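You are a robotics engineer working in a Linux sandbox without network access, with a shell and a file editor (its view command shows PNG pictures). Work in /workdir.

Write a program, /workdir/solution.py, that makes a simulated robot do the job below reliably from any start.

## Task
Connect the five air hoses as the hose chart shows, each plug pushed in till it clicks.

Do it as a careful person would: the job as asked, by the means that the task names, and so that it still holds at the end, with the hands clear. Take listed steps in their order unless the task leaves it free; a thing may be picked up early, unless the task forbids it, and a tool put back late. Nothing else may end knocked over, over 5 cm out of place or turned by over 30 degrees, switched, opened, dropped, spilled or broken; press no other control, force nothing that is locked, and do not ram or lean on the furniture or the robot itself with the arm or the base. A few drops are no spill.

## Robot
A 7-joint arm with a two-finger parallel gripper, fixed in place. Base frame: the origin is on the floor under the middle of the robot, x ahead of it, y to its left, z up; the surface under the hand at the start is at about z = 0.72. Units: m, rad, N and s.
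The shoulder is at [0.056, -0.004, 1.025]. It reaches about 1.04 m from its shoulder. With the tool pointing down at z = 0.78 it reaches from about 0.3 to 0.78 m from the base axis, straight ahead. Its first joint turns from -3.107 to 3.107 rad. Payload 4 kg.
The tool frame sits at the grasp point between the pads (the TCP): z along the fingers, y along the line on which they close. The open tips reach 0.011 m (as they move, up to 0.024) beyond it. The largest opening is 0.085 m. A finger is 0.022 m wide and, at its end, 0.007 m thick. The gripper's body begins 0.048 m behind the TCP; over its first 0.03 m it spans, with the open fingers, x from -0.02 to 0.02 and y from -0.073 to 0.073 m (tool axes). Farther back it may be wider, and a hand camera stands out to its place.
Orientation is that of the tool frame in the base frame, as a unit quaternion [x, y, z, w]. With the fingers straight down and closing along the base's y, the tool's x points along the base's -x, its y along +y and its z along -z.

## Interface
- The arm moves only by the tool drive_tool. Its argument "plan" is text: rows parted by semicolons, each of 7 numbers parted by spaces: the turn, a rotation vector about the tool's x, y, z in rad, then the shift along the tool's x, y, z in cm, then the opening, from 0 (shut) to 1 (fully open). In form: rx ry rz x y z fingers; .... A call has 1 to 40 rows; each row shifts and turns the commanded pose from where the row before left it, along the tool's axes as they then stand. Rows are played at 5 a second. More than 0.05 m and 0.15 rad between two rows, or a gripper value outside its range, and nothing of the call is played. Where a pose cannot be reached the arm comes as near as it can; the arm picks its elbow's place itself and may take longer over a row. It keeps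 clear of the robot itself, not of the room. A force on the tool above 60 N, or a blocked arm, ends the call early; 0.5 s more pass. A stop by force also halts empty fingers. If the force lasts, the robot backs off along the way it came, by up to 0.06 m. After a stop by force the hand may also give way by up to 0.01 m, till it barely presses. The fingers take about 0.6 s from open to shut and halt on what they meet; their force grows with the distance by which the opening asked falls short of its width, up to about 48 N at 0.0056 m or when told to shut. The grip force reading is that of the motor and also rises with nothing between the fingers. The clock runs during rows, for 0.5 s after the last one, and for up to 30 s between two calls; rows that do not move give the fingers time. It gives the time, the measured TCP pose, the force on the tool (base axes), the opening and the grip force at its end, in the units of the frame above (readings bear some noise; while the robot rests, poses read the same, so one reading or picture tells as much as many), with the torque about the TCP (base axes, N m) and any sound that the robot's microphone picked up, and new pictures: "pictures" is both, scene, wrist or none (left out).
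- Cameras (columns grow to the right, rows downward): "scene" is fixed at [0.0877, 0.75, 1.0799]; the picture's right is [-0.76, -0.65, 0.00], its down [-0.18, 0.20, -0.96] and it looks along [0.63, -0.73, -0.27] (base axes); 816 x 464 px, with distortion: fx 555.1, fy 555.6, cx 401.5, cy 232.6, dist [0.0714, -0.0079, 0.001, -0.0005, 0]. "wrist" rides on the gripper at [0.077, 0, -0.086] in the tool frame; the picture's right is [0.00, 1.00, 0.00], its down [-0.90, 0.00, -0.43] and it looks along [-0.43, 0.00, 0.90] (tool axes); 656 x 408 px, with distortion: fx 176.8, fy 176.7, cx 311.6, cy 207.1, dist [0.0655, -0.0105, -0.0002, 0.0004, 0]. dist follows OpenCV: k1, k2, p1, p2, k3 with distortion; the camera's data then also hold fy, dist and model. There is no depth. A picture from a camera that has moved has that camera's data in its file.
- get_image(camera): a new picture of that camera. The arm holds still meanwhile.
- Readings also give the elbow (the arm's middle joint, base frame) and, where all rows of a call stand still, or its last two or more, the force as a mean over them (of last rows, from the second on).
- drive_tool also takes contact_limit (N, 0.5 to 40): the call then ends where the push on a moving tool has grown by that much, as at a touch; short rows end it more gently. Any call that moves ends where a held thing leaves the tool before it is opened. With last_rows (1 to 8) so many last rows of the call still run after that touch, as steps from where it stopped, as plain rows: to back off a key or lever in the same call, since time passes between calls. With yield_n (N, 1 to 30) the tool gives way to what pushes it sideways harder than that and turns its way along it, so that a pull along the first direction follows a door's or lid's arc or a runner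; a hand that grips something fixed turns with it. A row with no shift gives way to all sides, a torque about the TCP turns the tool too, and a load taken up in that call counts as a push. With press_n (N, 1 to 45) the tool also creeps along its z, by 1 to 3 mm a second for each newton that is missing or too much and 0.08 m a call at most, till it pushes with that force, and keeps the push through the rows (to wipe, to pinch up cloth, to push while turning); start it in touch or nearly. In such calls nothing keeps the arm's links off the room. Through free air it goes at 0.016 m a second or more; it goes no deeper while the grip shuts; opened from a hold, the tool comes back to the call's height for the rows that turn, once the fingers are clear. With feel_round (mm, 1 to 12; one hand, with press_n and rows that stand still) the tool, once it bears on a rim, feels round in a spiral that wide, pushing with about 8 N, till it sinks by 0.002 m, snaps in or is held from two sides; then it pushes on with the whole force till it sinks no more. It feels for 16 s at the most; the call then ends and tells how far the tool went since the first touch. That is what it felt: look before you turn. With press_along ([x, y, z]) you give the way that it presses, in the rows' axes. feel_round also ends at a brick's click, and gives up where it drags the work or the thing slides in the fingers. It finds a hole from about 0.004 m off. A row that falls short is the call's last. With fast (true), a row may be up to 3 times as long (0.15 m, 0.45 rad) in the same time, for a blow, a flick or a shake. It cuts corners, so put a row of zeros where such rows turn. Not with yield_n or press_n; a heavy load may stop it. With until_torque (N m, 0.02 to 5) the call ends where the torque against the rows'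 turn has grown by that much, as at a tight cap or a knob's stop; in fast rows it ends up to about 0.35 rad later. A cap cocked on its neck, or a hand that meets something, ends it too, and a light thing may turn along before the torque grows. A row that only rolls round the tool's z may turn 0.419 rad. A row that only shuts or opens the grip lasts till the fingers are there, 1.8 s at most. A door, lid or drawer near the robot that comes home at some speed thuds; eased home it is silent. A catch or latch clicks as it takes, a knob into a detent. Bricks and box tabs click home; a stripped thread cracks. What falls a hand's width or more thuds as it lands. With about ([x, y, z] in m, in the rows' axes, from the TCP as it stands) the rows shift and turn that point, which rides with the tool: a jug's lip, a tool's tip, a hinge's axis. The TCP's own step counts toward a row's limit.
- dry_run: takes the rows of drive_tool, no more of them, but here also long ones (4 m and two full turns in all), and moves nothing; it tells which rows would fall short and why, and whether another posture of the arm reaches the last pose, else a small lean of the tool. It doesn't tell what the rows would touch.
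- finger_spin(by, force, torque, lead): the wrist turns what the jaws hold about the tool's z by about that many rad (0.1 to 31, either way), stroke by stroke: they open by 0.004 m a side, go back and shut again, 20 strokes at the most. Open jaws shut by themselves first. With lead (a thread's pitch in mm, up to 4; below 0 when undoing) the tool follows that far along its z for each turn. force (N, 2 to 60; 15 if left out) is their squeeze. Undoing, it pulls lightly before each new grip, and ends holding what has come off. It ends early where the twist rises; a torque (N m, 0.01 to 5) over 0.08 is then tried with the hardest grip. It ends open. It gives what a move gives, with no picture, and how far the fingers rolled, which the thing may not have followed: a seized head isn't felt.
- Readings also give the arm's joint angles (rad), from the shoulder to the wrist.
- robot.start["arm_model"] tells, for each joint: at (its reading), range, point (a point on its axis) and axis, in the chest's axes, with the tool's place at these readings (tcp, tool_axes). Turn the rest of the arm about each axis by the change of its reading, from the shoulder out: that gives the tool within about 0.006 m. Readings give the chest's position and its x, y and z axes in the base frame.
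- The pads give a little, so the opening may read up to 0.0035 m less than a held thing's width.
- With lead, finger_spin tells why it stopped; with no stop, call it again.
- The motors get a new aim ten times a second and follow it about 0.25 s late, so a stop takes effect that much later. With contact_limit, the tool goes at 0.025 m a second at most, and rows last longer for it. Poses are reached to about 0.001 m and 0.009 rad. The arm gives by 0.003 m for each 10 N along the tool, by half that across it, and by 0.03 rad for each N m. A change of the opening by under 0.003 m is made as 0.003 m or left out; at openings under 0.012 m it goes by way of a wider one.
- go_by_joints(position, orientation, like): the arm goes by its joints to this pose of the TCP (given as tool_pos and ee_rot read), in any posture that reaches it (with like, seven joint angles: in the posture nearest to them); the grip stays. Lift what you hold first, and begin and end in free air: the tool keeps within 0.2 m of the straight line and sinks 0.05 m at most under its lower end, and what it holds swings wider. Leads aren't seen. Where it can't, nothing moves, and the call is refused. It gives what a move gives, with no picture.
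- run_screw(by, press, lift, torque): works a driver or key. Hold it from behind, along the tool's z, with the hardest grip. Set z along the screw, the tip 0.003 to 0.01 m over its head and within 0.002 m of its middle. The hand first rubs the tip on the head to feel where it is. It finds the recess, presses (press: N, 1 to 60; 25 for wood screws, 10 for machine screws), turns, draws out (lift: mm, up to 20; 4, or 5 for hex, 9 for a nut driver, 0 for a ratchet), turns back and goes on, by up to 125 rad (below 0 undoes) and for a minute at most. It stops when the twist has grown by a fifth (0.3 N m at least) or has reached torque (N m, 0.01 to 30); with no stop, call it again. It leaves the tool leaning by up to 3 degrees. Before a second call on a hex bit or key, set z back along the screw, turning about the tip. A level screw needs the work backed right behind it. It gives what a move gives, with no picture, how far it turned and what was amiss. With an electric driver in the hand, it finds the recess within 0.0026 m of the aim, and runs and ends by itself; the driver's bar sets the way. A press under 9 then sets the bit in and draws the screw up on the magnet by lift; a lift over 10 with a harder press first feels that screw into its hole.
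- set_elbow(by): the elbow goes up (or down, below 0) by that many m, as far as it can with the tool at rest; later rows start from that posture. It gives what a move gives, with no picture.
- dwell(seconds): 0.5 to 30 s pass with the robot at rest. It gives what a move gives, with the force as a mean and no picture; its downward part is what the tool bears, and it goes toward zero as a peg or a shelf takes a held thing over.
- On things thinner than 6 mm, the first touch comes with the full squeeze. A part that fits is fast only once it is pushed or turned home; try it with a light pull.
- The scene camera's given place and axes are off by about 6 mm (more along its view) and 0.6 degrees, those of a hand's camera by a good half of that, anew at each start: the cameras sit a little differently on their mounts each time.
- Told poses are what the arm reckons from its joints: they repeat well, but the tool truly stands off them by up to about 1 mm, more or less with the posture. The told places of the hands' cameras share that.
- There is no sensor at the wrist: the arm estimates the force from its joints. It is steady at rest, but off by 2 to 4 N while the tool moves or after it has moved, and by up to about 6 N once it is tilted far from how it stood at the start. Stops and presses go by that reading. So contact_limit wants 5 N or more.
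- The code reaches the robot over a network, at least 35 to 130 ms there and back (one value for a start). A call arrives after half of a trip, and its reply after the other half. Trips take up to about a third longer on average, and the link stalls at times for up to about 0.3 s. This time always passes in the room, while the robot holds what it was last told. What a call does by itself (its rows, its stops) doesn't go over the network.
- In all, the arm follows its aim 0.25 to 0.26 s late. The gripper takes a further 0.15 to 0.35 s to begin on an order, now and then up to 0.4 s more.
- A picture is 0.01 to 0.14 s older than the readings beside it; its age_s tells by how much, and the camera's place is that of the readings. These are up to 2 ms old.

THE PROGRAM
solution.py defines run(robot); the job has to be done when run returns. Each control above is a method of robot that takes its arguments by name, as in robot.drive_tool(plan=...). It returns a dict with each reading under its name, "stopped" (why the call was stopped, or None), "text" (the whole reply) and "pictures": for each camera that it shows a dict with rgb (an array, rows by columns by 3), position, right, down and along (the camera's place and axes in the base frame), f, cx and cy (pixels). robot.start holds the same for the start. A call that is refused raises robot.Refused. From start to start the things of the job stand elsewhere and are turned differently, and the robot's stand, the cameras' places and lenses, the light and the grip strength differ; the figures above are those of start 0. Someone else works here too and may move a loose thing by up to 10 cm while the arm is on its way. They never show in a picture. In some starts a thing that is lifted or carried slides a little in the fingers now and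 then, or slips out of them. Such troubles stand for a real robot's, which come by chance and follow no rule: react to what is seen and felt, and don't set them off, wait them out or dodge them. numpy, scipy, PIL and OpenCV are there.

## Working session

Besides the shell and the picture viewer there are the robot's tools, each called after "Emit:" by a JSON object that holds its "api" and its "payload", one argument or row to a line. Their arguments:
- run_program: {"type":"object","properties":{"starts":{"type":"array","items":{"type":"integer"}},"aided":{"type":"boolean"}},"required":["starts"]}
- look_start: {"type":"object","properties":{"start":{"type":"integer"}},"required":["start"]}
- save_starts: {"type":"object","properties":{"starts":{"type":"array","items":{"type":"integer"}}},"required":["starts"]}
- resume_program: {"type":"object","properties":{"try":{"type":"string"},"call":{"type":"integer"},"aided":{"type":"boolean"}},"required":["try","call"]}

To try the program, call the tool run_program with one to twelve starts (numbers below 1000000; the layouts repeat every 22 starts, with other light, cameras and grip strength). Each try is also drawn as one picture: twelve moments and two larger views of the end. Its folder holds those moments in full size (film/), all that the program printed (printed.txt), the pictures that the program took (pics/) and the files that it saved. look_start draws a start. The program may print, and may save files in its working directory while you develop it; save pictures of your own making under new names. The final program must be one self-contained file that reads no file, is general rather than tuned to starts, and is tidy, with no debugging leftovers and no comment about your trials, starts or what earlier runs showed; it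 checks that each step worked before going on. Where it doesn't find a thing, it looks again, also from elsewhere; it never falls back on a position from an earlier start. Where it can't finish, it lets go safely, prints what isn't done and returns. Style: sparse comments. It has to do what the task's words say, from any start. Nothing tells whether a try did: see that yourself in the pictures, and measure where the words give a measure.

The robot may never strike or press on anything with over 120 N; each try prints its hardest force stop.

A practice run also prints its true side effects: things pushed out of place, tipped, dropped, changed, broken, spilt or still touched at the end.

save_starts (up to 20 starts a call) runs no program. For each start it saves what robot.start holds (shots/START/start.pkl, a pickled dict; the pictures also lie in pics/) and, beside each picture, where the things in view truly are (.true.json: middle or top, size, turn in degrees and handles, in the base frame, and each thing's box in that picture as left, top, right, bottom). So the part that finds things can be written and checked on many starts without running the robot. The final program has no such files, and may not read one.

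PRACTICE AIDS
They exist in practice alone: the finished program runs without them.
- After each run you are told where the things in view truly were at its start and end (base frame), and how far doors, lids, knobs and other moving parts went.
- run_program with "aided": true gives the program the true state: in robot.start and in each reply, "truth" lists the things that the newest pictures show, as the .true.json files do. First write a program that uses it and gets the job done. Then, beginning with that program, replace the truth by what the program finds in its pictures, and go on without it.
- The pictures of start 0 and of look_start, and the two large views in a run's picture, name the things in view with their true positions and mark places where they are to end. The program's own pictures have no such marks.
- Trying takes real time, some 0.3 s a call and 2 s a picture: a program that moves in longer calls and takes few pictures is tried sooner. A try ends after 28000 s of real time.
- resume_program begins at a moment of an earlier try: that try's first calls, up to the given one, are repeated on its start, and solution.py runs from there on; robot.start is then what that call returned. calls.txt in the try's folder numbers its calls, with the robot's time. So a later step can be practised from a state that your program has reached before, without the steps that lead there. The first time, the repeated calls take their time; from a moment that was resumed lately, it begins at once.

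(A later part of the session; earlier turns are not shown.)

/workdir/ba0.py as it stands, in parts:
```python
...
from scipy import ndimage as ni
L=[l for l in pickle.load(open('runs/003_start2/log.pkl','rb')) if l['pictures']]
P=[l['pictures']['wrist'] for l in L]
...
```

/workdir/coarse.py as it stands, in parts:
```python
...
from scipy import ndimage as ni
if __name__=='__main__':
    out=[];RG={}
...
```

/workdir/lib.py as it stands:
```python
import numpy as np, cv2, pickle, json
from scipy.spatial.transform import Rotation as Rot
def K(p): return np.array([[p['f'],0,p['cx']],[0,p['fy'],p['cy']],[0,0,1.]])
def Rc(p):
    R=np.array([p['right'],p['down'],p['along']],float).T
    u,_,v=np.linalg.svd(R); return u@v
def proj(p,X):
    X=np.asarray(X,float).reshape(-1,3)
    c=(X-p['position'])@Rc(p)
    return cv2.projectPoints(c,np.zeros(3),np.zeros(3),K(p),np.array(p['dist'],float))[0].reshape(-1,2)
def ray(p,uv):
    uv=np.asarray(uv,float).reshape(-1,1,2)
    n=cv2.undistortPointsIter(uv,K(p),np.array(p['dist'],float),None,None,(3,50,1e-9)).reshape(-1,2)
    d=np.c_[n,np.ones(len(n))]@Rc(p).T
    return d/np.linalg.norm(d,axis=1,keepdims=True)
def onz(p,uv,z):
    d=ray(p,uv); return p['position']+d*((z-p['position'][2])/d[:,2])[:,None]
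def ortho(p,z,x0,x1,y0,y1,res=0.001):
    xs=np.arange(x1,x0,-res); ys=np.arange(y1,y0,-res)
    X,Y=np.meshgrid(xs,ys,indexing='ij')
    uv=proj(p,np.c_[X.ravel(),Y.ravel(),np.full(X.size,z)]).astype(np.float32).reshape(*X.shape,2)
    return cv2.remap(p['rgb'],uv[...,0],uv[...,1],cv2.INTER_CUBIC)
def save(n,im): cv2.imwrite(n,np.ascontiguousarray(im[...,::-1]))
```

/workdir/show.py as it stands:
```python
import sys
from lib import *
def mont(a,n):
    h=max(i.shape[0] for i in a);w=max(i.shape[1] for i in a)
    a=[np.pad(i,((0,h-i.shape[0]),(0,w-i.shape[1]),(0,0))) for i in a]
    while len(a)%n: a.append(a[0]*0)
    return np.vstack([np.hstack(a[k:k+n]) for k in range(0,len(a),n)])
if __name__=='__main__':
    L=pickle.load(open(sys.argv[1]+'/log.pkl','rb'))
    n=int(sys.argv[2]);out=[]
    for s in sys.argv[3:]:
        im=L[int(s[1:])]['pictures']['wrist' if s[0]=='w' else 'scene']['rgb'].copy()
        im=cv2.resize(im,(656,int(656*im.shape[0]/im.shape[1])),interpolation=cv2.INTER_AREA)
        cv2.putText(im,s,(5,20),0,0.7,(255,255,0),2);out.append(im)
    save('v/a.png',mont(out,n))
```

Emit:
{"api": "resume_program", "payload": {
  "try": "005_start2",
  "call": 18,
  "aided": true
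}}

```text
start 2: the program ran to its end; ended at 74 s after 14 calls; force stops 0; side effects: ah black hose b is still touched; ah black hose is still touched; picture: runs/006_start2/film.png
truly, at the start (base frame, m): black air hose middle [0.58, 0.456, 0.724]; black hose plug middle [0.441, 0.457, 0.727], turned -90.0 degrees; black hose plug middle [0.718, 0.456, 0.727], turned 90.0 degrees; yellow air hose middle [0.587, 0.319, 0.725]; yellow hose plug middle [0.442, 0.288, 0.727], turned -79.0 degrees; red air hose middle [0.683, 0.358, 0.724]; red hose plug middle [0.54, 0.396, 0.727], turned -108.0 degrees; red hose plug middle [0.83, 0.333, 0.727], turned 83.0 degrees; green air hose middle [0.695, -0.269, 0.724]; green hose plug middle [0.561, -0.302, 0.727], turned -76.0 degrees; green hose plug middle [0.829, -0.235, 0.727], turned 104.0 degrees; blue air hose middle [0.577, -0.242, 0.724]; blue hose plug middle [0.438, -0.239, 0.727], turned -91.0 degrees; blue hose plug middle [0.715, -0.243, 0.727], turned 89.0 degrees; hose chart middle [0.802, 0.074, 0.853], turned -84.0 degrees
truly, at the end (base frame, m): black air hose middle [0.488, 0.145, 0.745]; black hose plug middle [0.572, 0.042, 0.76], turned 88.0 degrees; black hose plug middle [0.425, 0.275, 0.731], turned -156.0 degrees; yellow air hose middle [0.585, 0.334, 0.725]; yellow hose plug middle [0.439, 0.347, 0.727], turned -103.0 degrees; yellow hose plug middle [0.732, 0.351, 0.733], turned 103.0 degrees; red air hose middle [0.683, 0.358, 0.724]; red hose plug middle [0.54, 0.396, 0.727], turned -108.0 degrees; red hose plug middle [0.83, 0.333, 0.727], turned 83.0 degrees; green air hose middle [0.695, -0.269, 0.724]; green hose plug middle [0.561, -0.302, 0.727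], turned -76.0 degrees; green hose plug middle [0.829, -0.235, 0.727], turned 104.0 degrees; blue air hose middle [0.577, -0.242, 0.724]; blue hose plug middle [0.438, -0.239, 0.727], turned -91.0 degrees; blue hose plug middle [0.715, -0.243, 0.727], turned 89.0 degrees; hose chart middle [0.802, 0.074, 0.853], turned -84.0 degrees
truly, parts that move: card tray right inner wall turns from 90 (shut) to 0 (open) degrees: 0 at the start, 0 to 0 on the way, 0 at the end; card tray right wall top turns from 90 (shut) to 0 (open) degrees: 0 at the start, 0 to 0 on the way, 0 at the end; card tray right front ear turns from 90 (shut) to 0 (open) degrees: 0 at the start, 0 to 0 on the way, 0 at the end
02  0.004] q7 -0.079 [0.2, -0.2, 0.3] 0.0432 54.5 {}
       [([0.572, 0.042, 0.76], 90.0, 90), ([0.325, 0.067, 0.663], -108.0, 39)]
2 go [0.4274 0.052  0.7445] err [-0.6  0.1 -0.5] [ 0.004 -0.002  0.002] q7 -0.052 [1.2, 0.3, 1.2] 0.0432 56.2 {}
       [([0.572, 0.042, 0.76], 90.0, 90), ([0.325, 0.067, 0.663], -108.0, 39)]
3 go [0.4274 0.052  0.7455] err [-0.5  0.3  0.6] [ 0.004 -0.002  0.002] q7 -0.052 [0.9, 0.4, 1.2] 0.012 57.6 {'mean force': [1.02, 0.36, 0.98]}
       [([0.572, 0.042, 0.76], 90.0, 90)]
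4 go [0.4274 0.092  0.7455] err [-0.4  0.2  0.4] [ 0.002 -0.    -0.001] q7 -0.405 [-0.2, -1.2, 1.6] 0.012 59.4 {}
       [([0.572, 0.042, 0.76], 90.0, 90), ([0.335, 0.132, 0.674], -122.0, 44)]
5 go [0.4274 0.132  0.7455] err [-0.6  0.3 -0.1] [-0.004 -0.003 -0.002] q7 -0.777 [1.2, -2.6, 0.6] 0.012 61.4 {}
       [([0.572, 0.042, 0.76], 89.0, 90), ([0.361, 0.2, 0.706], -128.0, 62)]
6 go [0.4274 0.162  0.7455] err [-0.1 -0.3  0.6] [-0.002  0.001 -0.004] q7 -1.086 [2.3, -5.0, 0.9] 0.012 62.9 {}
       [([0.572, 0.042, 0.76], 89.0, 90), ([0.366, 0.208, 0.713], -111.0, 68)]
7 go [0.4274 0.192  0.7455] err [ 5.5 -9.3  1.2] [0.004 0.015 0.009] q7 -1.288 [8.2, -17.2, 1.7] 0.0128 64.5 {}
       [([0.572, 0.042, 0.76], 89.0, 90), ([0.365, 0.202, 0.725], -90.0, 93)]
8 go [0.4274 0.212  0.7455] err [ 0.3 -0.   0.1] [-0.002  0.001  0.002] q7 -1.34 [1.3, -2.4, 0.9] 0.012 65.9 {}
       [([0.572, 0.042, 0.76], 89.0, 90), ([0.408, 0.246, 0.728], -147.0, 85)]
9 go [0.4324 0.212  0.745 ] err [-0.1  0.4  0.7] [-0.002  0.004  0.002] q7 -1.154 [0.3, 0.5, 0.6] 0.032 67.5 {'mean force': [0.37, 0.39, 0.65]}
       [([0.572, 0.042, 0.76], 89.0, 91), ([0.403, 0.237, 0.729], -145.0, 82)]
10 go [0.4324 0.232  0.745 ] err [ 1.9 -3.2  0.6] [-0.004  0.009  0.004] q7 -1.199 [3.4, -6.1, 0.5] 0.032 69.0 {}
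       [([0.572, 0.042, 0.76], 89.0, 91), ([0.408, 0.254, 0.73], -153.0, 84)]
11 go [0.4324 0.247  0.745 ] err [ 5.3 -8.8  0.4] [-0.001  0.017  0.004] q7 -1.23 [8.2, -14.6, 2.4] 0.032 70.4 {}
       [([0.572, 0.042, 0.76], 89.0, 90), ([0.415, 0.264, 0.73], -161.0, 85)]
12 go [0.4324 0.257  0.745 ] err [  7.8 -12.2   1.3] [-0.002  0.023  0.004] q7 -1.253 [11.2, -20.4, 2.9] 0.032 71.8 {}
       [([0.572, 0.042, 0.76], 88.0, 90), ([0.42, 0.271, 0.731], -165.0, 86)]
13 go [0.4324 0.257  0.745 ] err [  7.  -12.3   1. ] [0.002 0.018 0.01 ] q7 -1.248 [10.7, -19.4, 3.8] 0.004 74.0 {'mean force': [10.83, -19.62, 3.58]}
       [([0.572, 0.042, 0.76], 88.0, 90), ([0.425, 0.275, 0.731], -156.0, 88)]
```

```bash
cd /workdir; python3 show.py runs/006_start2 2 w2 w5 w7 w9 w10 w12
```

```text
(no output)
```

View /workdir/v/a.png

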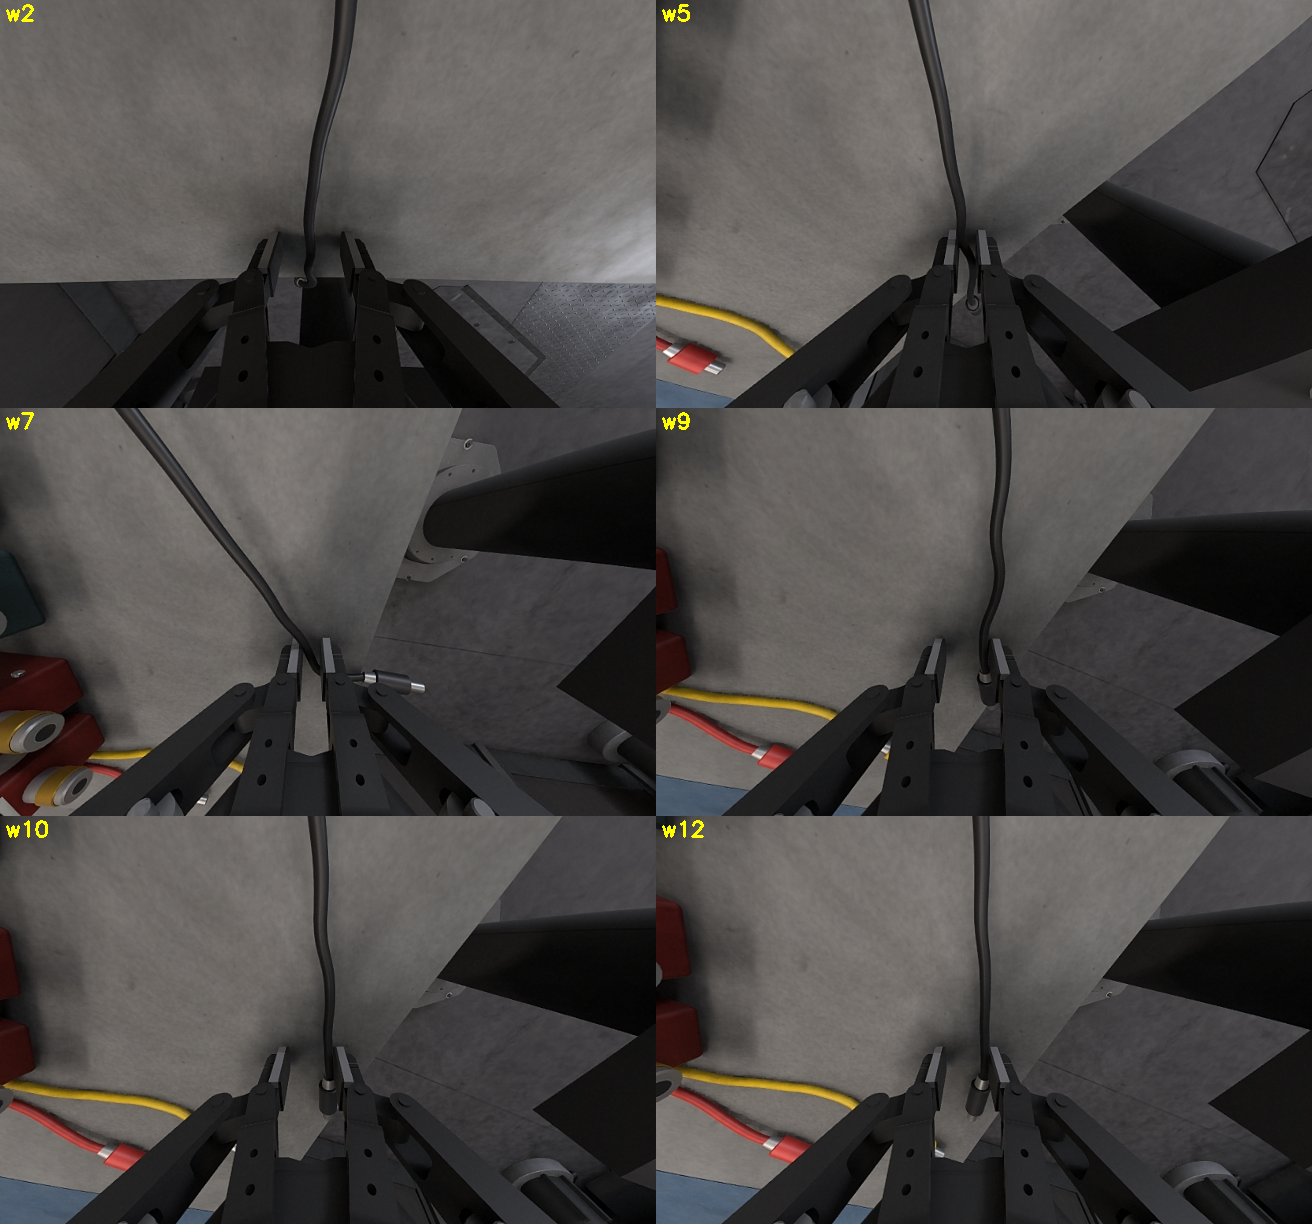

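```bash
cd /workdir; mkdir -p src; cat > src/00_head.py <<'EOF'
"""Connects the five air hoses to the test rig as the hose chart shows.

Rig frame: origin under the mouth of port P, u into the ports, v to the left, z up from the floor.
A pose is (u, v, z, yaw, pitch, roll); yaw is the way that a held plug points.
"""
import cv2
import numpy as np
from scipy import ndimage
from scipy.optimize import least_squares, minimize
from scipy.spatial.transform import Rotation

PI = np.pi
rad = np.radians

PORTS = {"OPEN": 0.262, "SHUT": 0.198, "AIR": 0.126, "1": 0.072, "2": 0.036, "P": 0.0,
         "3": -0.036, "4": -0.072, "PUSH": -0.125, "BACK": -0.189}
CHART = {"black": ("P", "AIR"), "yellow": ("1", "OPEN"), "red": ("2", "SHUT"),
         "green": ("3", "PUSH"), "blue": ("4", "BACK")}
TABLE_Z = 0.72
PORT_HEIGHT = 0.040
FULL_OPEN = 0.085
EOF
cat > src/10_cam.py <<'EOF'


def unit(angle):
    return np.array([np.cos(angle), np.sin(angle), 0.0])


def wrap(angle):
    return (angle + PI) % (2 * PI) - PI


def turn_z(angle):
    return Rotation.from_euler("z", angle).as_matrix()


def tool_axes(pose):
    yaw, pitch, roll = pose[3:]
    return Rotation.from_euler("ZYX", [yaw, -pitch, roll]).as_matrix() * [-1, 1, -1]


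def tip_reach(opening):
    """How far the finger tips stand beyond the TCP."""
    return 0.024 - 0.057 + np.sqrt(0.057 ** 2 - (opening / 2 - 0.006) ** 2)


def sample(image, pixels):
    return ndimage.map_coordinates(image, [pixels[..., 1], pixels[..., 0]], order=1, mode="constant")


class Camera:
    def __init__(self, picture, position, axes):
        self.picture, self.position, self.axes = picture, position, axes
        self.focal = np.array([picture["f"], picture.get("fy", picture["f"])])
        self.centre = np.array([picture["cx"], picture["cy"]])
        self.dist = np.array(picture.get("dist", np.zeros(5)), float)

    @classmethod
    def told(cls, picture):
        axes = np.array([picture["right"], picture["down"], picture["along"]], float).T
        return cls(picture, np.array(picture["position"], float), Rotation.from_matrix(axes).as_matrix())

    def remounted(self, mount):
        return Camera(self.picture, self.position + self.axes @ mount[:3],
                      self.axes @ Rotation.from_rotvec(mount[3:]).as_matrix())

    def within(self, origin, axes):
        return Camera(self.picture, (self.position - origin) @ axes, axes.T @ self.axes)

    def project(self, points):
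        c = (np.asarray(points) - self.position) @ self.axes
        depth = np.maximum(c[..., 2], 1e-6)
        x, y = c[..., 0] / depth, c[..., 1] / depth
        r2 = x * x + y * y
        k1, k2, p1, p2, k3 = self.dist
        r2c = np.minimum(r2, 4.5)
        gain = 1 + r2c * (k1 + r2c * (k2 + r2c * k3))
        bent = np.stack([x * gain + 2 * p1 * x * y + p2 * (r2 + 2 * x * x),
                         y * gain + 2 * p2 * x * y + p1 * (r2 + 2 * y * y)], -1)
        return np.where((r2 < 4.5)[..., None], bent * self.focal + self.centre, -99.0)

    def rays(self, pixels):
        matrix = np.array([[self.focal[0], 0, self.centre[0]], [0, self.focal[1], self.centre[1]], [0, 0, 1]])
        flat = cv2.undistortPoints(np.asarray(pixels, float).reshape(-1, 1, 2), matrix, self.dist)[:, 0]
        return (np.c_[flat, np.ones(len(flat))] @ self.axes.T).reshape(*np.shape(pixels)[:-1], 3)


def white_balanced(rgb):
    image = rgb.astype(np.float32) + 4
    logs = np.log(image)
    tint = np.stack([logs[..., 0] - logs[..., 1], logs[..., 2] - logs[..., 1]], -1)
    tint = tint[(image.mean(2) > 45) & (image.max(2) < 240)][::7]
    cast = np.zeros(2)
    for reach in (0.25, 0.15, 0.1, 0.07):
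        near = tint[np.linalg.norm(tint - cast, axis=1) < reach]
        if len(near) > 100:
            cast = np.median(near, axis=0)
    return image * np.exp([-cast[0], 0, -cast[1]]).astype(np.float32)


def hues(image):
    r, g, b = image[..., 0], image[..., 1], image[..., 2]
    top = image.max(2) + 10
    return {"red": (r - np.maximum(g, b)) / top, "blue": (b - np.maximum(r, g)) / top,
            "yellow": (np.minimum(r, g) - b) / top, "green": (g - np.maximum(r, b)) / top}


def grid(xs, ys, z):
    x, y = np.meshgrid(xs, ys, indexing="ij")
    return np.stack([x, y, np.full_like(x, z)], -1)
EOF
cat > src/20_rig.py <<'EOF'


def spot_rig(camera):
    """Finds the row of brass sleeves between the red and the blue cylinder: (score, x, y, yaw)."""
    hue = hues(white_balanced(camera.picture["rgb"]))
    cell = 0.003
    xs, ys = np.arange(-0.4, 1.1, cell), np.arange(-1.0, 1.0, cell)
    tops = camera.project(grid(xs, ys, TABLE_Z + 0.06))
    sleeves = camera.project(grid(xs, ys, TABLE_Z + 0.044))
    red = cv2.blur(np.clip(sample(hue["red"], tops) / 0.4, 0, 1), (9, 9))
    blue = cv2.blur(np.clip(sample(hue["blue"], tops) / 0.35, 0, 1), (9, 9))
    brass = cv2.GaussianBlur(np.clip(sample(hue["yellow"], sleeves) / 0.4, 0, 1), (0, 0), 1.2)
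    seeds = np.argwhere(red > 0.5)[:4000] * cell + [xs[0], ys[0]]
    vs = np.array(list(PORTS.values()))
    best = (0.0, 0.0, 0.0, 0.0)
    if not len(seeds):
        return best
    for yaw in rad(np.arange(-120, 120, 0.5)):
        u, v = unit(yaw)[:2], unit(yaw + PI / 2)[:2]
        origins = seeds - 0.05 * u - PORTS["SHUT"] * v

        def mean(image, depth, sides):
            points = origins[:, None] + depth * u + sides[:, None] * v
            return sample(image, ((points - [xs[0], ys[0]]) / cell)[..., ::-1]).mean(1)

        score = 3 * (mean(brass, 0.009, vs) - mean(brass, 0.009, (vs[1:] + vs[:-1]) / 2))
        score += 0.5 * (mean(red, 0.05, vs[:2]) + mean(blue, 0.05, vs[-2:]))
        score[origins @ u < 0] = 0
        k = score.argmax()
        if score[k] > best[0]:
            best = (float(score[k]), *origins[k], yaw)
    return best


def find_bore(camera, guess, reach):
    """Finds a port's dark bore in the plane of the mouths (camera in the rig frame): (point, match)."""
    cell, half = 0.0002, 30
    n = half + int(reach / cell)
    steps = np.arange(-n, n + 1) * cell
    dv, dz = np.meshgrid(steps, steps)
    pixels = camera.project(guess + np.stack([0 * dv, dv, dz], -1)).astype(np.float32)
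    grey = camera.picture["rgb"].astype(np.float32).mean(2)
    patch = cv2.remap(np.log(grey + 25), pixels[..., 0], pixels[..., 1], cv2.INTER_CUBIC)
    radius = np.hypot(*np.mgrid[-half:half + 1, -half:half + 1]) * cell
    disc = np.clip((radius - 0.0031) / 0.0012, 0, 1).astype(np.float32)
    match = cv2.matchTemplate(patch, disc, cv2.TM_CCOEFF_NORMED, mask=(radius < 0.006).astype(np.float32))
    match = np.nan_to_num(match, nan=0, posinf=0, neginf=0)
    _, quality, _, (a, b) = cv2.minMaxLoc(match)
    window = patch[b:b + 2 * half + 1, a:a + 2 * half + 1]
    if window[(radius > 0.0045) & (radius < 0.006)].mean() - window[radius < 0.0025].mean() < 0.15:
        quality = 0.0
    return guess + [0, steps[a + half], steps[b + half]], quality


class Rig:
    def __init__(self, x, y, yaw):
        self.origin, self.yaw = np.array([x, y, 0.0]), yaw
        self.table = TABLE_Z
        self.sides = dict(PORTS)
        self.mount = np.zeros(6)

    @property
    def axes(self):
        return turn_z(self.yaw)

    def port(self, name):
        return np.array([0.0, self.sides[name], self.table + PORT_HEIGHT])

    def camera(self, picture):
        return Camera.told(picture).remounted(self.mount).within(self.origin, self.axes)

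    def fit(self, replies):
        """Fits the rig's place and the hand camera's mount to the bores seen. Gives how many fit."""
        nominal = np.array(list(PORTS.values()))
        spread = np.r_[np.full(3, 0.003), np.full(3, 0.006), np.full(len(PORTS), 0.001)]
        state = np.r_[self.origin[:2], self.yaw, self.table, self.mount, np.zeros(len(PORTS))]
        pictures = [reply["pictures"]["wrist"] for reply in replies]

        def adopt(x):
            self.origin, self.yaw, self.table, self.mount = np.r_[x[:2], 0], x[2], x[3], x[4:10]
            self.sides = dict(zip(PORTS, nominal + x[10:]))

        def misfit(x):
            adopt(x)
            cameras = [self.camera(picture) for picture in pictures]
            errors = [cameras[k].project(self.port(name)) - pixel for k, name, pixel in seen]
            return np.r_[np.ravel(errors), 0.3 * x[4:] / spread, 0.3 * (x[3] - TABLE_Z) / 0.003]

        for reach in (0.012, 0.005, 0.002):
            seen = []
            for k, reply in enumerate(replies):
                camera, free = self.camera(pictures[k]), finger_free(reply, self.mount)
                for name in PORTS:
                    line = self.port(name) - camera.position
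                    distance = np.linalg.norm(line)
                    around = self.port(name) + 0.006 * np.array([[0, 1, 0], [0, -1, 0], [0, 0, 1], [0, 0, -1]])
                    if distance < 0.26 and line[0] > 0.4 * distance and sample(free, camera.project(around)).min() > 0.9:
                        point, quality = find_bore(camera, self.port(name), reach)
                        if quality > 0.75:
                            seen.append((k, name, camera.project(point)))
            if len(seen) < 10:
                return 0
            result = least_squares(misfit, state, loss="cauchy", f_scale=0.5, x_scale=0.001)
            state = result.x
            adopt(state)
        errors = np.linalg.norm(result.fun[:2 * len(seen)].reshape(-1, 2), axis=1)
        return int((errors < 0.8).sum())
EOF
cat > src/15_mask.py <<'EOF'


LENS_PLACE = np.array([0.0772, 0.0, -0.0862])
LENS_AXES = np.array([[0, -0.9022, -0.4313], [1, 0, 0], [0, -0.4313, 0.9022]])


def hand_camera(reply, mount):
    """The wrist camera in the tool frame."""
    return Camera(reply["pictures"]["wrist"], LENS_PLACE, LENS_AXES).remounted(mount)


def finger_free(reply, mount):
    """1 where the wrist picture is not hidden by the gripper."""
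    camera = hand_camera(reply, mount)
    gap, tip = reply["gripper_width"] / 2, tip_reach(min(reply["gripper_width"], FULL_OPEN))
    free = np.ones(camera.picture["rgb"].shape[:2], np.float32)
    parts = [((0.0115, gap, gap + 0.008, tip), (0.0115, gap, gap + 0.008, tip - 0.04)),
             ((0.012, gap + 0.005, gap + 0.016, tip - 0.012), (0.016, gap + 0.002, gap + 0.026, tip - 0.045)),
             ((0.02, gap - 0.001, gap + 0.036, tip - 0.042), (0.02, min(gap, 0.012), 0.08, -0.075)),
             ((0.02, -0.01, 0.04, -0.05), (0.035, -0.01, 0.04, -0.075))]
    for part in parts:
        for side in (-1, 1):
            ends = np.array([[(x * half, side * y, z) for x in (-1, 1) for y in (inner, outer)]
                             for half, inner, outer, z in part])
            corners = np.concatenate([ends[0] + t * (ends[1] - ends[0]) for t in np.linspace(0, 1, 6)])
            pixels = camera.project(corners)
            pixels = pixels[pixels[:, 0] != -99]
            cv2.fillConvexPoly(free, cv2.convexHull(np.round(pixels).astype(np.int32)), 0)
    free[330:] = 0
    return free
EOF
cat > src/40_arm.py <<'EOF'


class Arm:
    """Keeps the commanded pose and turns poses of the rig frame into rows."""

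    def __init__(self, robot):
        self.robot, self.reply = robot, robot.start
        self.rig = Rig(0.0, 0.0, 0.0)
        self.opening = min(self.reply["gripper_width"], FULL_OPEN)
        self.position, self.axes = self.measured()
        bearing = np.arctan2(self.position[1], self.position[0])
        # The yaw is counted on through whole turns, in step with the last joint.
        near = bearing - PI + self.reply["joint angles"][6]
        self.yaw = near + wrap(np.arctan2(-self.axes[1, 0], -self.axes[0, 0]) - near)

    def measured(self):
        return np.array(self.reply["tool_pos"]), Rotation.from_quat(self.reply["ee_rot"]).as_matrix()

    def local(self, position, axes):
        yaw, pitch, roll = Rotation.from_matrix(axes * [-1, 1, -1]).as_euler("ZYX")
        yaw = self.yaw + wrap(yaw - self.yaw) - self.rig.yaw
        return np.r_[(position - self.rig.origin) @ self.rig.axes, yaw, -pitch, roll]

    @property
    def pose(self):
        return self.local(self.position, self.axes)

    @property
    def actual(self):
        return self.local(*self.measured())

    @property
    def force(self):
        return np.array(self.reply.get("mean force", self.reply["contact_force"])) @ self.rig.axes

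    def steps(self, poses, step, turn):
        here, out = self.pose, []
        for pose in poses:
            pose = np.r_[pose, np.zeros(6 - len(pose))]
            change = pose - here
            n = int(np.ceil(max(np.linalg.norm(change[:3]) / step, np.abs(change[3:]).sum() / turn, 1e-9)))
            out += [here + change * (k + 1) / n for k in range(n)]
            here = pose
        return [(self.rig.origin + self.rig.axes @ p[:3], self.rig.axes @ tool_axes(p), self.rig.yaw + p[3])
                for p in out]

    def plan(self, steps):
        position, axes, rows = self.position, self.axes, []
        for next_position, next_axes, _ in steps:
            turn = Rotation.from_matrix(axes.T @ next_axes).as_rotvec()
            shift = 100 * (next_position - position) @ axes
            rows.append(" ".join(f"{x:.6f}" for x in (*turn, *shift, self.opening / FULL_OPEN)))
            position, axes = next_position, next_axes
        return "; ".join(rows)

    def can_reach(self, *poses):
        return "would fall short" not in self.robot.dry_run(plan=self.plan(self.steps(poses, 0.12, 0.5)))

    def go(self, *poses, step=0.04, turn=0.14, opening=None, rest=1, look=False, limit=None):
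        """Moves through the poses. Gives False if the move was stopped on its way."""
        if opening is not None:
            self.opening = opening
        steps = self.steps(poses or [self.pose], step, turn)
        steps += steps[-1:] * rest
        self.heard = ""
        while steps:
            batch, steps = steps[:40], steps[40:]
            options = {"contact_limit": limit} if limit else {}
            if look and not steps:
                options["pictures"] = "wrist"
            self.reply = self.robot.drive_tool(plan=self.plan(batch), **options)
            self.heard += str(self.reply.get("heard", ""))
            if self.reply["stopped"]:
                self.resume_on(batch)
                return False
            self.position, self.axes, self.yaw = batch[-1]
        return True

    def resume_on(self, batch):
        """After a stop the commanded pose lies on the rows' line, as far along as the tool got."""
        position, axes = self.measured()
        line = [(self.position, self.axes, self.yaw)] + batch
        options = []
        for (p0, a0, yaw), (p1, a1, _) in zip(line, line[1:]):
            turn = Rotation.from_matrix(a0.T @ a1).as_rotvec()
            options += [(p0 + t * (p1 - p0), a0 @ Rotation.from_rotvec(t * turn).as_matrix(), yaw)
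                        for t in np.linspace(0, 1, 21)]
        self.position, self.axes, self.yaw = min(
            options, key=lambda o: np.linalg.norm(o[0] - position) + 0.02 * np.linalg.norm(o[1] - axes))

    def grip(self, opening, look=False):
        self.go(opening=opening, rest=4, look=look)
        return self.reply["gripper_width"]
EOF
cat > dbg.py <<'EOF'


import pickle, time
LOG = []
KNOWN = {'time', 'tool_pos', 'ee_rot', 'contact_force', 'ft_torque', 'gripper_width', 'grasp_force', 'joint angles', 'elbow', 'chest position', 'chest axes', 'pictures', 'text', 'stopped', 'truth', "joints allow a turn about the tool's z of", 'mean force'}
STATE = {}
TRACE = open('trace.txt', 'w')
def note(*a):
    print(*a, file=TRACE, flush=True)
class Spy:
    def __init__(s, robot):
        s.r = robot; s.start = robot.start; s.Refused = robot.Refused; s.n = 0
    def __getattr__(s, name):
        def call(**kw):
            r = getattr(s.r, name)(**kw); s.n += 1
            if name == 'dry_run':
                if 'would fall short' in r: note(s.n, 'dry', r['text'])
                return r
            arm = STATE.get('arm'); e = dict(r); e['n'] = s.n
            import inspect
            e['where'] = '/'.join(f.function for f in inspect.stack()[1:5][::-1] if f.function not in ('go', 'call', 'run', 'grip'))
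            if arm: e['rig'] = dict(arm.rig.__dict__)
            if r['pictures']:
                e['pictures'] = {k: dict(p, rgb=None, png=cv2.imencode('.png', p['rgb'])[1]) for k, p in r['pictures'].items()}
            LOG.append(e)
            if arm and 'tool_pos' in r:
                p = (np.array(r['tool_pos']) - arm.rig.origin) @ arm.rig.axes
                a = Rotation.from_quat(r['ee_rot']).as_matrix(); y, pt, ro = np.degrees(Rotation.from_matrix(arm.rig.axes.T @ a * [-1, 1, -1]).as_euler('ZYX'))
                F = np.array(r['contact_force']) @ arm.rig.axes
                note(s.n, '%.0fs' % r['time'], e['where'], '[%.4f %.4f %.4f] %.0f %.0f %.0f' % (*p, y, -pt, ro), 'w%.1f' % (r['gripper_width'] * 1000), 'F[%.0f %.0f %.0f]' % tuple(F), 'q7 %.1f' % r['joint angles'][6], 'PIC' if r['pictures'] else '', *['%s: %s' % (k, str(v)[:60]) for k, v in r.items() if k not in KNOWN])
            return r
        return call
_init = Arm.__init__
def _spy_init(self, robot):
    _init(self, robot); STATE['arm'] = self
Arm.__init__ = _spy_init
_run = run
def run(robot):
    try:
        _run(Spy(robot))
    finally:
        pickle.dump(LOG, open('log.pkl', 'wb'))
EOF
cat > exp1.py <<'EOF'


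def survey(arm):
    score, x, y, yaw = spot_rig(Camera.told(arm.reply["pictures"]["wrist"]))
    arm.rig = Rig(x, y, yaw)
    side = 0.0 if arm.pose[3] > -PI else -2 * PI
    arm.go((-0.06, 0.03, 1.0, arm.pose[3]), (-0.06, 0.03, 0.95, -PI / 2), (-0.04, 0.03, 0.92, 0), look=True)
    score, x, y, yaw = spot_rig(Camera.told(arm.reply["pictures"]["wrist"]))
    note(score, x, y, yaw)
    arm.rig = Rig(x, y, yaw)
    replies = []
    for pose in [(-0.035, 0.17, 0.83, 0), (-0.055, 0.23, 0.785, 0), (-0.055, 0.054, 0.785, 0), (-0.035, -0.03, 0.83, 0), (-0.06, -0.13, 0.785, rad(-20)),
                 (-0.09, -0.1, 0.785, -PI / 2), (-0.09, 0.15, 0.785, -PI / 2), (-0.11, 0.0, 0.785, -PI), (-0.09, -0.1, 0.785, -1.5 * PI), (-0.09, 0.15, 0.785, -1.5 * PI)]:
        arm.go(pose, look=True)
        replies.append(arm.reply)
    n = arm.rig.fit(replies)
    note(n, arm.rig.__dict__)


def truth(arm, colour):
    arm.reply = arm.robot.drive_tool(plan=arm.plan(arm.steps([arm.pose], 1, 1)), pictures="both")
    T = arm.reply["truth"]
    loc = lambda c: (np.array(c) - arm.rig.origin) @ arm.rig.axes
    ends = [loc(c) for t in T if t["name"] == colour + " air hose" for c in t["corners"]]
    out = []
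    for t in T:
        if t["name"] == colour + " hose plug":
            c = loc(t["centre"]); h = rad(t["yaw"] - 90) - arm.rig.yaw
            e = min(ends, key=lambda e: np.linalg.norm(e - c)) if ends else c
            if (c - e) @ unit(h) < 0: h += PI
            out.append((c, wrap(h), t["tilt"]))
    note('    truth', colour, [(c.round(3).tolist(), round(np.degrees(h)), t) for c, h, t in out])
    return out


def insert(arm, port, side):
    v = arm.rig.sides[port]; z = arm.rig.table + 0.040 + arm.hold
    arm.go((-0.05, v, z + 0.03, side), (-0.04, v, z, side), step=0.02, look=True)
    arm.go((-0.03, v, z, side), step=0.005)
    arm.go((-0.019, v, z, side), step=0.002, limit=10)
    for k in range(8):
        arm.go(arm.pose + [0.003, 0, 0, 0, 0, 0], step=0.0015)
        if 'snap' in arm.heard or arm.force[0] < -50: break
    arm.go(np.r_[arm.actual[0] - 0.001, arm.pose[1:]], look=True)
    arm.grip(0.023)
    arm.go(arm.pose + [-0.005, 0, 0.08, 0, 0, 0], look=True)


def hose(arm, colour, first, second):
    T = arm.rig.table
    s = np.sign(PORTS[second] - PORTS[first]); side = 0.0 if s < 0 else -2 * PI
    left = PORTS[CHART[colour][1]] > 0
    arm.go(np.r_[arm.pose[:2], 0.95, arm.pose[3]], (-0.05, 0.36 if left else -0.3, 0.95, -PI), opening=0.03)
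    c, h, _ = min(truth(arm, colour), key=lambda t: t[0][0])
    h = -PI + wrap(h + PI); g = c - 0.005 * unit(h)
    arm.go((*g[:2], T + 0.07, h), look=True)
    arm.go((*g[:2], T + 0.0252, h), step=0.02); arm.grip(0, look=True)
    arm.hold = arm.actual[2] - T - 0.0075
    arm.go((*g[:2], 1.05, h), step=0.03, look=True)
    v = arm.rig.sides[first]
    arm.go((-0.06, v, 1.05, side), step=0.03, turn=0.1)
    insert(arm, first, side)
    truth(arm, colour)
    head = lambda a: -PI - s * rad(a)
    arm.go((-0.17, v, T + 0.12, -PI), opening=0.06, look=True)
    arm.go((-0.175, v, T + tip_reach(0.012) + 0.001, -PI), step=0.02, look=True); arm.grip(0, look=True)
    arm.go((-0.16, v, T + 0.11, -PI), step=0.02); truth(arm, colour)
    arm.go((-0.14, v + s * 0.06, T + 0.11, head(90)), step=0.02); truth(arm, colour)
    arm.go((-0.14, v + s * 0.07, T + 0.0255, head(90)), step=0.015); truth(arm, colour)
    arm.grip(0.016); truth(arm, colour)
    arm.go((-0.14, v + s * 0.12, T + 0.0255, head(80)), step=0.008, limit=6); truth(arm, colour)
    arm.go((-0.135, v + s * 0.14, T + 0.0245, head(45)), step=0.008, opening=0.04, limit=6)
    for k in range(3):
        c, h, _ = min(truth(arm, colour), key=lambda t: t[0][0])
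        g = c - 0.005 * unit(h); yaw = -PI + wrap(h + PI) + s * rad(25)
        d = (g - arm.pose[:3]) @ unit(h)
        if abs(d) < 0.002: break
        arm.go(np.r_[arm.pose[:2] + min(d, 0.04) * unit(h)[:2], T + 0.0245, yaw], step=0.006, limit=6)
    arm.go(np.r_[g[:2], T + 0.0252, yaw - s * rad(15)], step=0.004, opening=0.028)
    arm.grip(0); truth(arm, colour)
    arm.hold = arm.actual[2] - T - 0.0075
    v2 = arm.rig.sides[second]
    arm.go(np.r_[arm.pose[:2], T + 0.09, arm.pose[3]], (-0.07, v2 + s * 0.03, T + 0.1, head(150)), step=0.02, turn=0.1)
    insert(arm, second, side)
    truth(arm, colour)


def run(robot):
    arm = Arm(robot)
    survey(arm)
    hose(arm, "black", "AIR", "P")
    hose(arm, "red", "SHUT", "2")
    hose(arm, "yellow", "OPEN", "1")
    arm.go((-0.06, 0.1, 0.9, -PI / 2), opening=0.085, look=True)
EOF
cat src/[0-4]*.py exp1.py dbg.py > solution.py
cat > show.py <<'EOF'
import sys,glob
import numpy as np, cv2, pickle
def save(n,im): cv2.imwrite(n,np.ascontiguousarray(im[...,::-1]))
def mont(a,n):
    h=max(i.shape[0] for i in a);w=max(i.shape[1] for i in a)
    a=[np.pad(i,((0,h-i.shape[0]),(0,w-i.shape[1]),(0,0))) for i in a]
    while len(a)%n: a.append(a[0]*0)
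    return np.vstack([np.hstack(a[k:k+n]) for k in range(0,len(a),n)])
def load(run):
    L=pickle.load(open(glob.glob(f'/workdir/runs/{int(run):03d}_*')[0]+'/log.pkl','rb'))
    for i,l in enumerate(L):
        for p in l['pictures'].values():
            if p['rgb'] is None: p['rgb']=cv2.imdecode(p['png'],1)
    return {l.get('n',i):l for i,l in enumerate(L)}
if __name__=='__main__':
    L=load(sys.argv[1])
    n=int(sys.argv[2]);out=[]
    for s in sys.argv[3:]:
        im=L[int(s[1:])]['pictures']['scene' if s[0]=='s' else 'wrist']['rgb'].copy()
        if s[0]=='z': im=cv2.resize(im[170:320,232:392],None,fx=2.5,fy=2.5,interpolation=cv2.INTER_CUBIC)
        elif s[0]=='h': im=cv2.resize(im[:340],None,fx=0.7,fy=0.7,interpolation=cv2.INTER_AREA)
        else: im=cv2.resize(im,(656,int(656*im.shape[0]/im.shape[1])),interpolation=cv2.INTER_AREA)
        im=(255*(im/255)**0.75).astype(np.uint8)
        cv2.putText(im,s,(5,20),0,0.7,(255,255,0),2);out.append(im)
    save('v/a.png',mont(out,n))
EOF
```

```text
(no output)
```

Emit:
{"api": "run_program", "payload": {
  "starts": [10],
  "aided": true
}}

```text
start 10: the program ran to its end; ended at 396 s after 192 calls; force stops 2, the hardest at 80 N; side effects: none; picture: runs/007_start10/film.png
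truly, at the start (base frame, m): black air hose middle [0.432, 0.319, 0.724]; black hose plug middle [0.293, 0.324, 0.727], turned -92.0 degrees; black hose plug middle [0.57, 0.315, 0.727], turned 88.0 degrees; yellow air hose middle [0.553, 0.242, 0.724]; yellow hose plug middle [0.415, 0.189, 0.727], turned -70.0 degrees; yellow hose plug middle [0.692, 0.294, 0.727], turned 110.0 degrees; red air hose middle [0.579, 0.206, 0.728]; red hose plug middle [0.436, 0.249, 0.728], turned 73.0 degrees; red hose plug middle [0.723, 0.168, 0.727], turned -106.0 degrees; green air hose middle [0.508, -0.461, 0.724]; green hose plug middle [0.369, -0.46, 0.727], turned -90.0 degrees; green hose plug middle [0.646, -0.461, 0.727], turned 90.0 degrees; blue air hose middle [0.454, -0.391, 0.724]; blue hose plug middle [0.315, -0.393, 0.727], turned -89.0 degrees; blue hose plug middle [0.592, -0.386, 0.727], turned 91.0 degrees; hose chart middle [0.766, -0.178, 0.853], turned -88.0 degrees
truly, at the end (base frame, m): black air hose middle [0.288, 0.021, 0.733]; black hose plug middle [0.422, 0.018, 0.76], turned 90.0 degrees; black hose plug middle [0.173, 0.027, 0.663], turned -103.0 degrees; yellow air hose middle [0.553, 0.242, 0.724]; yellow hose plug middle [0.415, 0.189, 0.727], turned -70.0 degrees; yellow hose plug middle [0.692, 0.294, 0.727], turned 110.0 degrees; red air hose middle [0.579, 0.206, 0.728]; red hose plug middle [0.436, 0.249, 0.728], turned 73.0 degrees; red hose plug middle [0.723, 0.168, 0.727], turned -106.0 degrees; green air hose middle [0.508, -0.461, 0.724]; green hose plug middle [0.369, -0.46, 0.727], turned -90.0 degrees; green hose plug middle [0.646, -0.461, 0.727], turned 90.0 degrees; blue air hose middle [0.454, -0.391, 0.724];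 blue hose plug middle [0.315, -0.393, 0.727], turned -89.0 degrees; blue hose plug middle [0.592, -0.386, 0.727], turned 91.0 degrees; hose chart middle [0.82, -0.158, 0.853], turned -96.0 degrees
truly, parts that move: card tray right inner wall turns from 90 (shut) to 0 (open) degrees: 0 at the start, 0 to 0 on the way, 0 at the end
```

```bash
cd /workdir; head -84 runs/007_start10/trace.txt | cut -c1-190 | grep -v "hose/truth"; grep -n "stopped" runs/007_start10/trace.txt | cut -c1-170 | head
```

```text
1 9s survey [-0.0579 0.0302 0.9467] -82 -0 0 w85.1 F[-0 -1 2] q7 2.0 
2 13s survey [-0.0401 0.0301 0.9188] 0 -0 0 w85.1 F[-1 -1 2] q7 3.1 PIC
2.887356758117676 0.4362740498181134 -0.11455613399178727 -0.008726646259971648
3 15s survey [-0.0352 0.1710 0.8286] 0 -0 -0 w85.1 F[-0 -3 2] q7 2.4 PIC
4 16s survey [-0.0552 0.2303 0.7835] 0 -0 0 w85.1 F[1 -1 1] q7 2.1 PIC
5 18s survey [-0.0546 0.0540 0.7839] 0 -0 0 w85.1 F[-0 -1 2] q7 2.6 PIC
6 20s survey [-0.0347 -0.0290 0.8289] 0 -0 0 w85.1 F[1 -1 2] q7 2.9 PIC
7 21s survey [-0.0599 -0.1296 0.7837] -20 -0 0 w85.1 F[0 -0 1] q7 2.8 PIC
8 24s survey [-0.0894 -0.0995 0.7841] -90 0 -0 w85.1 F[0 -2 0] q7 1.8 PIC
9 26s survey [-0.0899 0.1505 0.7844] -90 0 0 w85.1 F[-1 -2 0] q7 1.1 PIC
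10 29s survey [-0.1091 0.0007 0.7840] 180 0 -0 w85.1 F[1 0 2] q7 0.6 PIC
11 32s survey [-0.0897 -0.0993 0.7842] 90 0 -0 w85.1 F[1 -0 2] q7 -0.3 PIC
12 34s survey [-0.0893 0.1510 0.7835] 90 0 -0 w85.1 F[-1 -2 1] q7 -0.9 PIC
29 {'origin': array([ 0.43282017, -0.10794049,  0.        ]), 'yaw': np.float64(0.0007748324577388891), 'table': np.float64(0.7219619501697512), 'sides': {'OPEN': np.float64(0.25801556880535
       -0.00698418])}
13 41s hose [-0.0496 0.3600 0.9488] 180 0 0 w30.4 F[-0 -4 1] q7 -0.4 
    truth black [([-0.139, 0.432, 0.727], 178, 90), ([0.138, 0.423, 0.727], -2, 90)]
15 44s hose [-0.1345 0.4324 0.7910] 178 -0 0 w30.4 F[-0 -1 2] q7 -0.5 PIC
16 45s hose [-0.1344 0.4325 0.7462] 178 -0 -0 w30.4 F[0 -3 2] q7 -0.5 
17 47s hose [-0.1344 0.4325 0.7464] 178 -0 -0 w14.7 F[-0 -2 2] q7 -0.5 PIC
18 50s hose [-0.1342 0.4318 1.0496] 178 -0 0 w14.7 F[-2 -1 -0] q7 -0.8 PIC
19 60s hose [-0.0598 0.1264 1.0492] -0 -0 0 w15.2 F[-1 0 1] q7 2.0 
20 64s hose/insert [-0.0394 0.1272 0.7778] 0 0 0 w14.7 F[-0 -2 3] q7 1.7 PIC
21 65s hose/insert [-0.0298 0.1272 0.7777] 0 0 0 w14.7 F[-3 -1 0] q7 1.8 
22 67s hose/insert [-0.0273 0.1266 0.7790] 0 -0 0 w14.7 F[-1 -1 3] q7 1.8  stopped in row 5: the force on the tool changed by as much as was asked; the c
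23 68s hose/insert [-0.0263 0.1265 0.7789] 0 -0 0 w14.7 F[-4 -1 5] q7 1.8 
24 70s hose/insert [-0.0250 0.1264 0.7789] 0 -0 0 w14.7 F[-8 -1 5] q7 1.8 
25 71s hose/insert [-0.0221 0.1263 0.7791] 0 -0 0 w14.7 F[-9 -1 6] q7 1.8 
26 72s hose/insert [-0.0215 0.1264 0.7793] 0 -1 0 w14.7 F[-14 -1 7] q7 1.8 
27 73s hose/insert [-0.0208 0.1263 0.7794] 0 -1 0 w14.7 F[-19 -1 9] q7 1.8 
28 74s hose/insert [-0.0195 0.1264 0.7794] 1 -1 -0 w14.7 F[-24 -0 10] q7 1.8 
29 76s hose/insert [-0.0155 0.1264 0.7795] 1 -1 -0 w14.7 F[-21 -0 9] q7 1.8  heard: snap
30 77s hose/insert [-0.0158 0.1265 0.7791] 0 -0 0 w14.7 F[-2 -0 3] q7 1.8 PIC
31 79s hose/insert [-0.0166 0.1269 0.7779] 0 -0 0 w23.2 F[-1 -1 1] q7 1.8 
32 80s hose/insert [-0.0214 0.1267 0.8585] 0 -0 0 w23.2 F[-0 -0 2] q7 1.9 PIC
    truth black [([-0.011, 0.126, 0.76], 0, 91), ([-0.26, 0.135, 0.663], 167, 41)]
34 86s hose [-0.1697 0.1266 0.8428] 180 -0 0 w60.0 F[1 -0 1] q7 -0.9 PIC
35 88s hose [-0.1697 0.1268 0.8296] -180 0 -0 w60.0 F[-0 -2 2] q7 -1.5 PIC out of reach, approached as far as the arm can: row 1 (row 1: joint 4 at its end (1 is at the shoulder); sho
36 90s hose [-0.1697 0.1267 0.8296] -180 0 -0 w0.0 F[-1 -1 2] q7 -1.5 PIC
37 92s hose [-0.1542 0.1265 0.9154] -180 0 -0 w0.0 F[-1 -1 1] q7 -1.2 
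    truth black [([-0.011, 0.126, 0.76], 0, 91), ([-0.26, 0.135, 0.663], 167, 41)]
39 96s hose [-0.1346 0.0666 0.9149] -90 -0 -0 w0.0 F[-1 1 1] q7 0.2 
    truth black [([-0.011, 0.126, 0.76], 0, 91), ([-0.26, 0.135, 0.663], 167, 41)]
41 99s hose [-0.1345 0.0559 0.8304] -90 -0 -0 w0.0 F[-1 -2 3] q7 0.1 
    truth black [([-0.011, 0.126, 0.76], 0, 91), ([-0.26, 0.135, 0.663], 167, 41)]
43 102s hose [-0.1344 0.0559 0.8306] -90 0 -0 w16.0 F[-1 -2 3] q7 0.1 
    truth black [([-0.011, 0.126, 0.76], 0, 91), ([-0.26, 0.135, 0.663], 167, 41)]
45 105s hose [-0.1351 0.0063 0.8303] -100 0 -0 w16.0 F[-0 0 1] q7 0.2 
    truth black [([-0.011, 0.126, 0.76], 0, 91), ([-0.26, 0.135, 0.663], 167, 41)]
47 108s hose [-0.1294 -0.0139 0.8292] -135 0 -0 w40.0 F[-0 0 1] q7 -0.3 
    truth black [([-0.011, 0.126, 0.76], 0, 91), ([-0.26, 0.135, 0.663], 167, 41)]
49 112s hose [-0.1685 -0.0049 0.8291] 142 0 0 w40.0 F[1 -2 1] q7 -1.7 
    truth black [([-0.011, 0.126, 0.76], 0, 91), ([-0.26, 0.135, 0.663], 167, 41)]
51 115s hose [-0.2008 0.0024 0.8308] 142 0 0 w40.0 F[-0 0 0] q7 -1.5  out of reach, approached as far as the arm can: row 7 (row 7: joint 4 at its end (1 is at the shoulder); sho
    truth black [([-0.011, 0.126, 0.76], 0, 91), ([-0.26, 0.135, 0.663], 167, 41)]
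53 117s hose [-0.2021 0.0027 0.8307] 142 0 0 w40.0 F[1 -0 1] q7 -1.5  out of reach, approached as far as the arm can: row 1 (row 1: joint 4 at its end (1 is at the shoulder); sho
54 118s hose [-0.2013 0.0091 0.8324] 143 1 0 w28.0 F[1 -1 1] q7 -1.5  out of reach, approached as far as the arm can: row 3 (row 3: joint 4 at its end (1 is at the shoulder); sho
55 120s hose [-0.2013 0.0091 0.8324] 143 1 0 w0.0 F[1 -1 1] q7 -1.5 
    truth black [([-0.011, 0.126, 0.76], 0, 91), ([-0.26, 0.135, 0.663], 167, 41)]
57 129s hose [-0.0601 -0.1954 0.9023] -44 -1 -0 w0.0 F[-0 1 2] q7 2.1 
58 131s hose/insert [-0.0236 -0.1732 0.9444] -14 -1 0 w0.0 F[-0 -2 3] q7 2.6 PIC
59 133s hose/insert [-0.0139 -0.1762 0.9450] -14 -1 0 w0.0 F[-1 -1 -1] q7 2.6 
60 135s hose/insert [-0.0030 -0.1790 0.9446] -14 -1 0 w0.0 F[-1 -1 1] q7 2.6 
61 136s hose/insert [-0.0005 -0.1793 0.9449] -14 -1 0 w0.0 F[-0 -2 1] q7 2.6 
62 137s hose/insert [0.0028 -0.1799 0.9444] -14 -1 0 w0.0 F[-1 -1 2] q7 2.6 
63 138s hose/insert [0.0050 -0.1810 0.9446] -14 -1 0 w0.0 F[-1 -0 1] q7 2.6 
64 139s hose/insert [0.0081 -0.1815 0.9444] -14 -1 0 w0.0 F[-0 -1 -0] q7 2.6 
65 141s hose/insert [0.0110 -0.1827 0.9437] -14 -1 0 w0.0 F[-1 -1 1] q7 2.6 
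66 142s hose/insert [0.0145 -0.1826 0.9438] -14 -1 0 w0.0 F[-1 -0 1] q7 2.6 
67 143s hose/insert [0.0171 -0.1841 0.9439] -14 -1 0 w0.0 F[-1 -1 1] q7 2.6 
68 144s hose/insert [0.0198 -0.1845 0.9440] -14 -1 0 w0.0 F[-2 -0 1] q7 2.6 
69 145s hose/insert [0.0336 -0.1879 0.9436] -14 -1 0 w0.0 F[-1 -1 2] q7 2.7 PIC
70 147s hose/insert [0.0335 -0.1880 0.9437] -14 -1 0 w22.7 F[-1 -1 2] q7 2.7 
26:22 67s hose/insert [-0.0273 0.1266 0.7790] 0 -0 0 w14.7 F[-1 -1 3] q7 1.8  stopped in row 5: the force on the tool changed by as much as was asked; the c
140:115 248s hose [0.0348 0.0413 0.8247] 137 0 12 w28.8 F[-2 -5 4] q7 -1.1  stops so far: 1 stopped in row 29: the arm was blocked (hand on something outside); the comman
144:118 252s hose [0.0425 0.0496 0.8637] 138 0 12 w0.0 F[-2 -2 -0] q7 -1.0  stops so far: 1 stopped in row 3: the held thing left the tool; the commanded pose is now the 
186:157 327s hose [0.1275 0.0836 0.7943] 101 -6 12 w60.0 F[-1 -0 3] q7 -1.2 PIC stops so far: 2, the hardest at 80 N stopped in row 6: the force on the tool passed its li
194:163 337s hose [0.0927 0.0453 0.8131] -170 5 7 w0.0 F[0 -2 5] q7 0.1  stops so far: 3, the hardest at 80 N stopped in row 6: the force on the tool passed its limit at 
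200:167 342s hose [0.0939 0.0455 0.8142] -171 6 7 w16.0 F[2 -3 2] q7 0.1  stops so far: 3, the hardest at 80 N stopped in row 2: the force on the tool changed by as much 
203:169 344s hose [0.0913 0.0428 0.8147] 178 4 8 w40.0 F[0 -1 1] q7 -0.0  stops so far: 3, the hardest at 80 N stopped in row 3: the force on the tool changed by as much 
```

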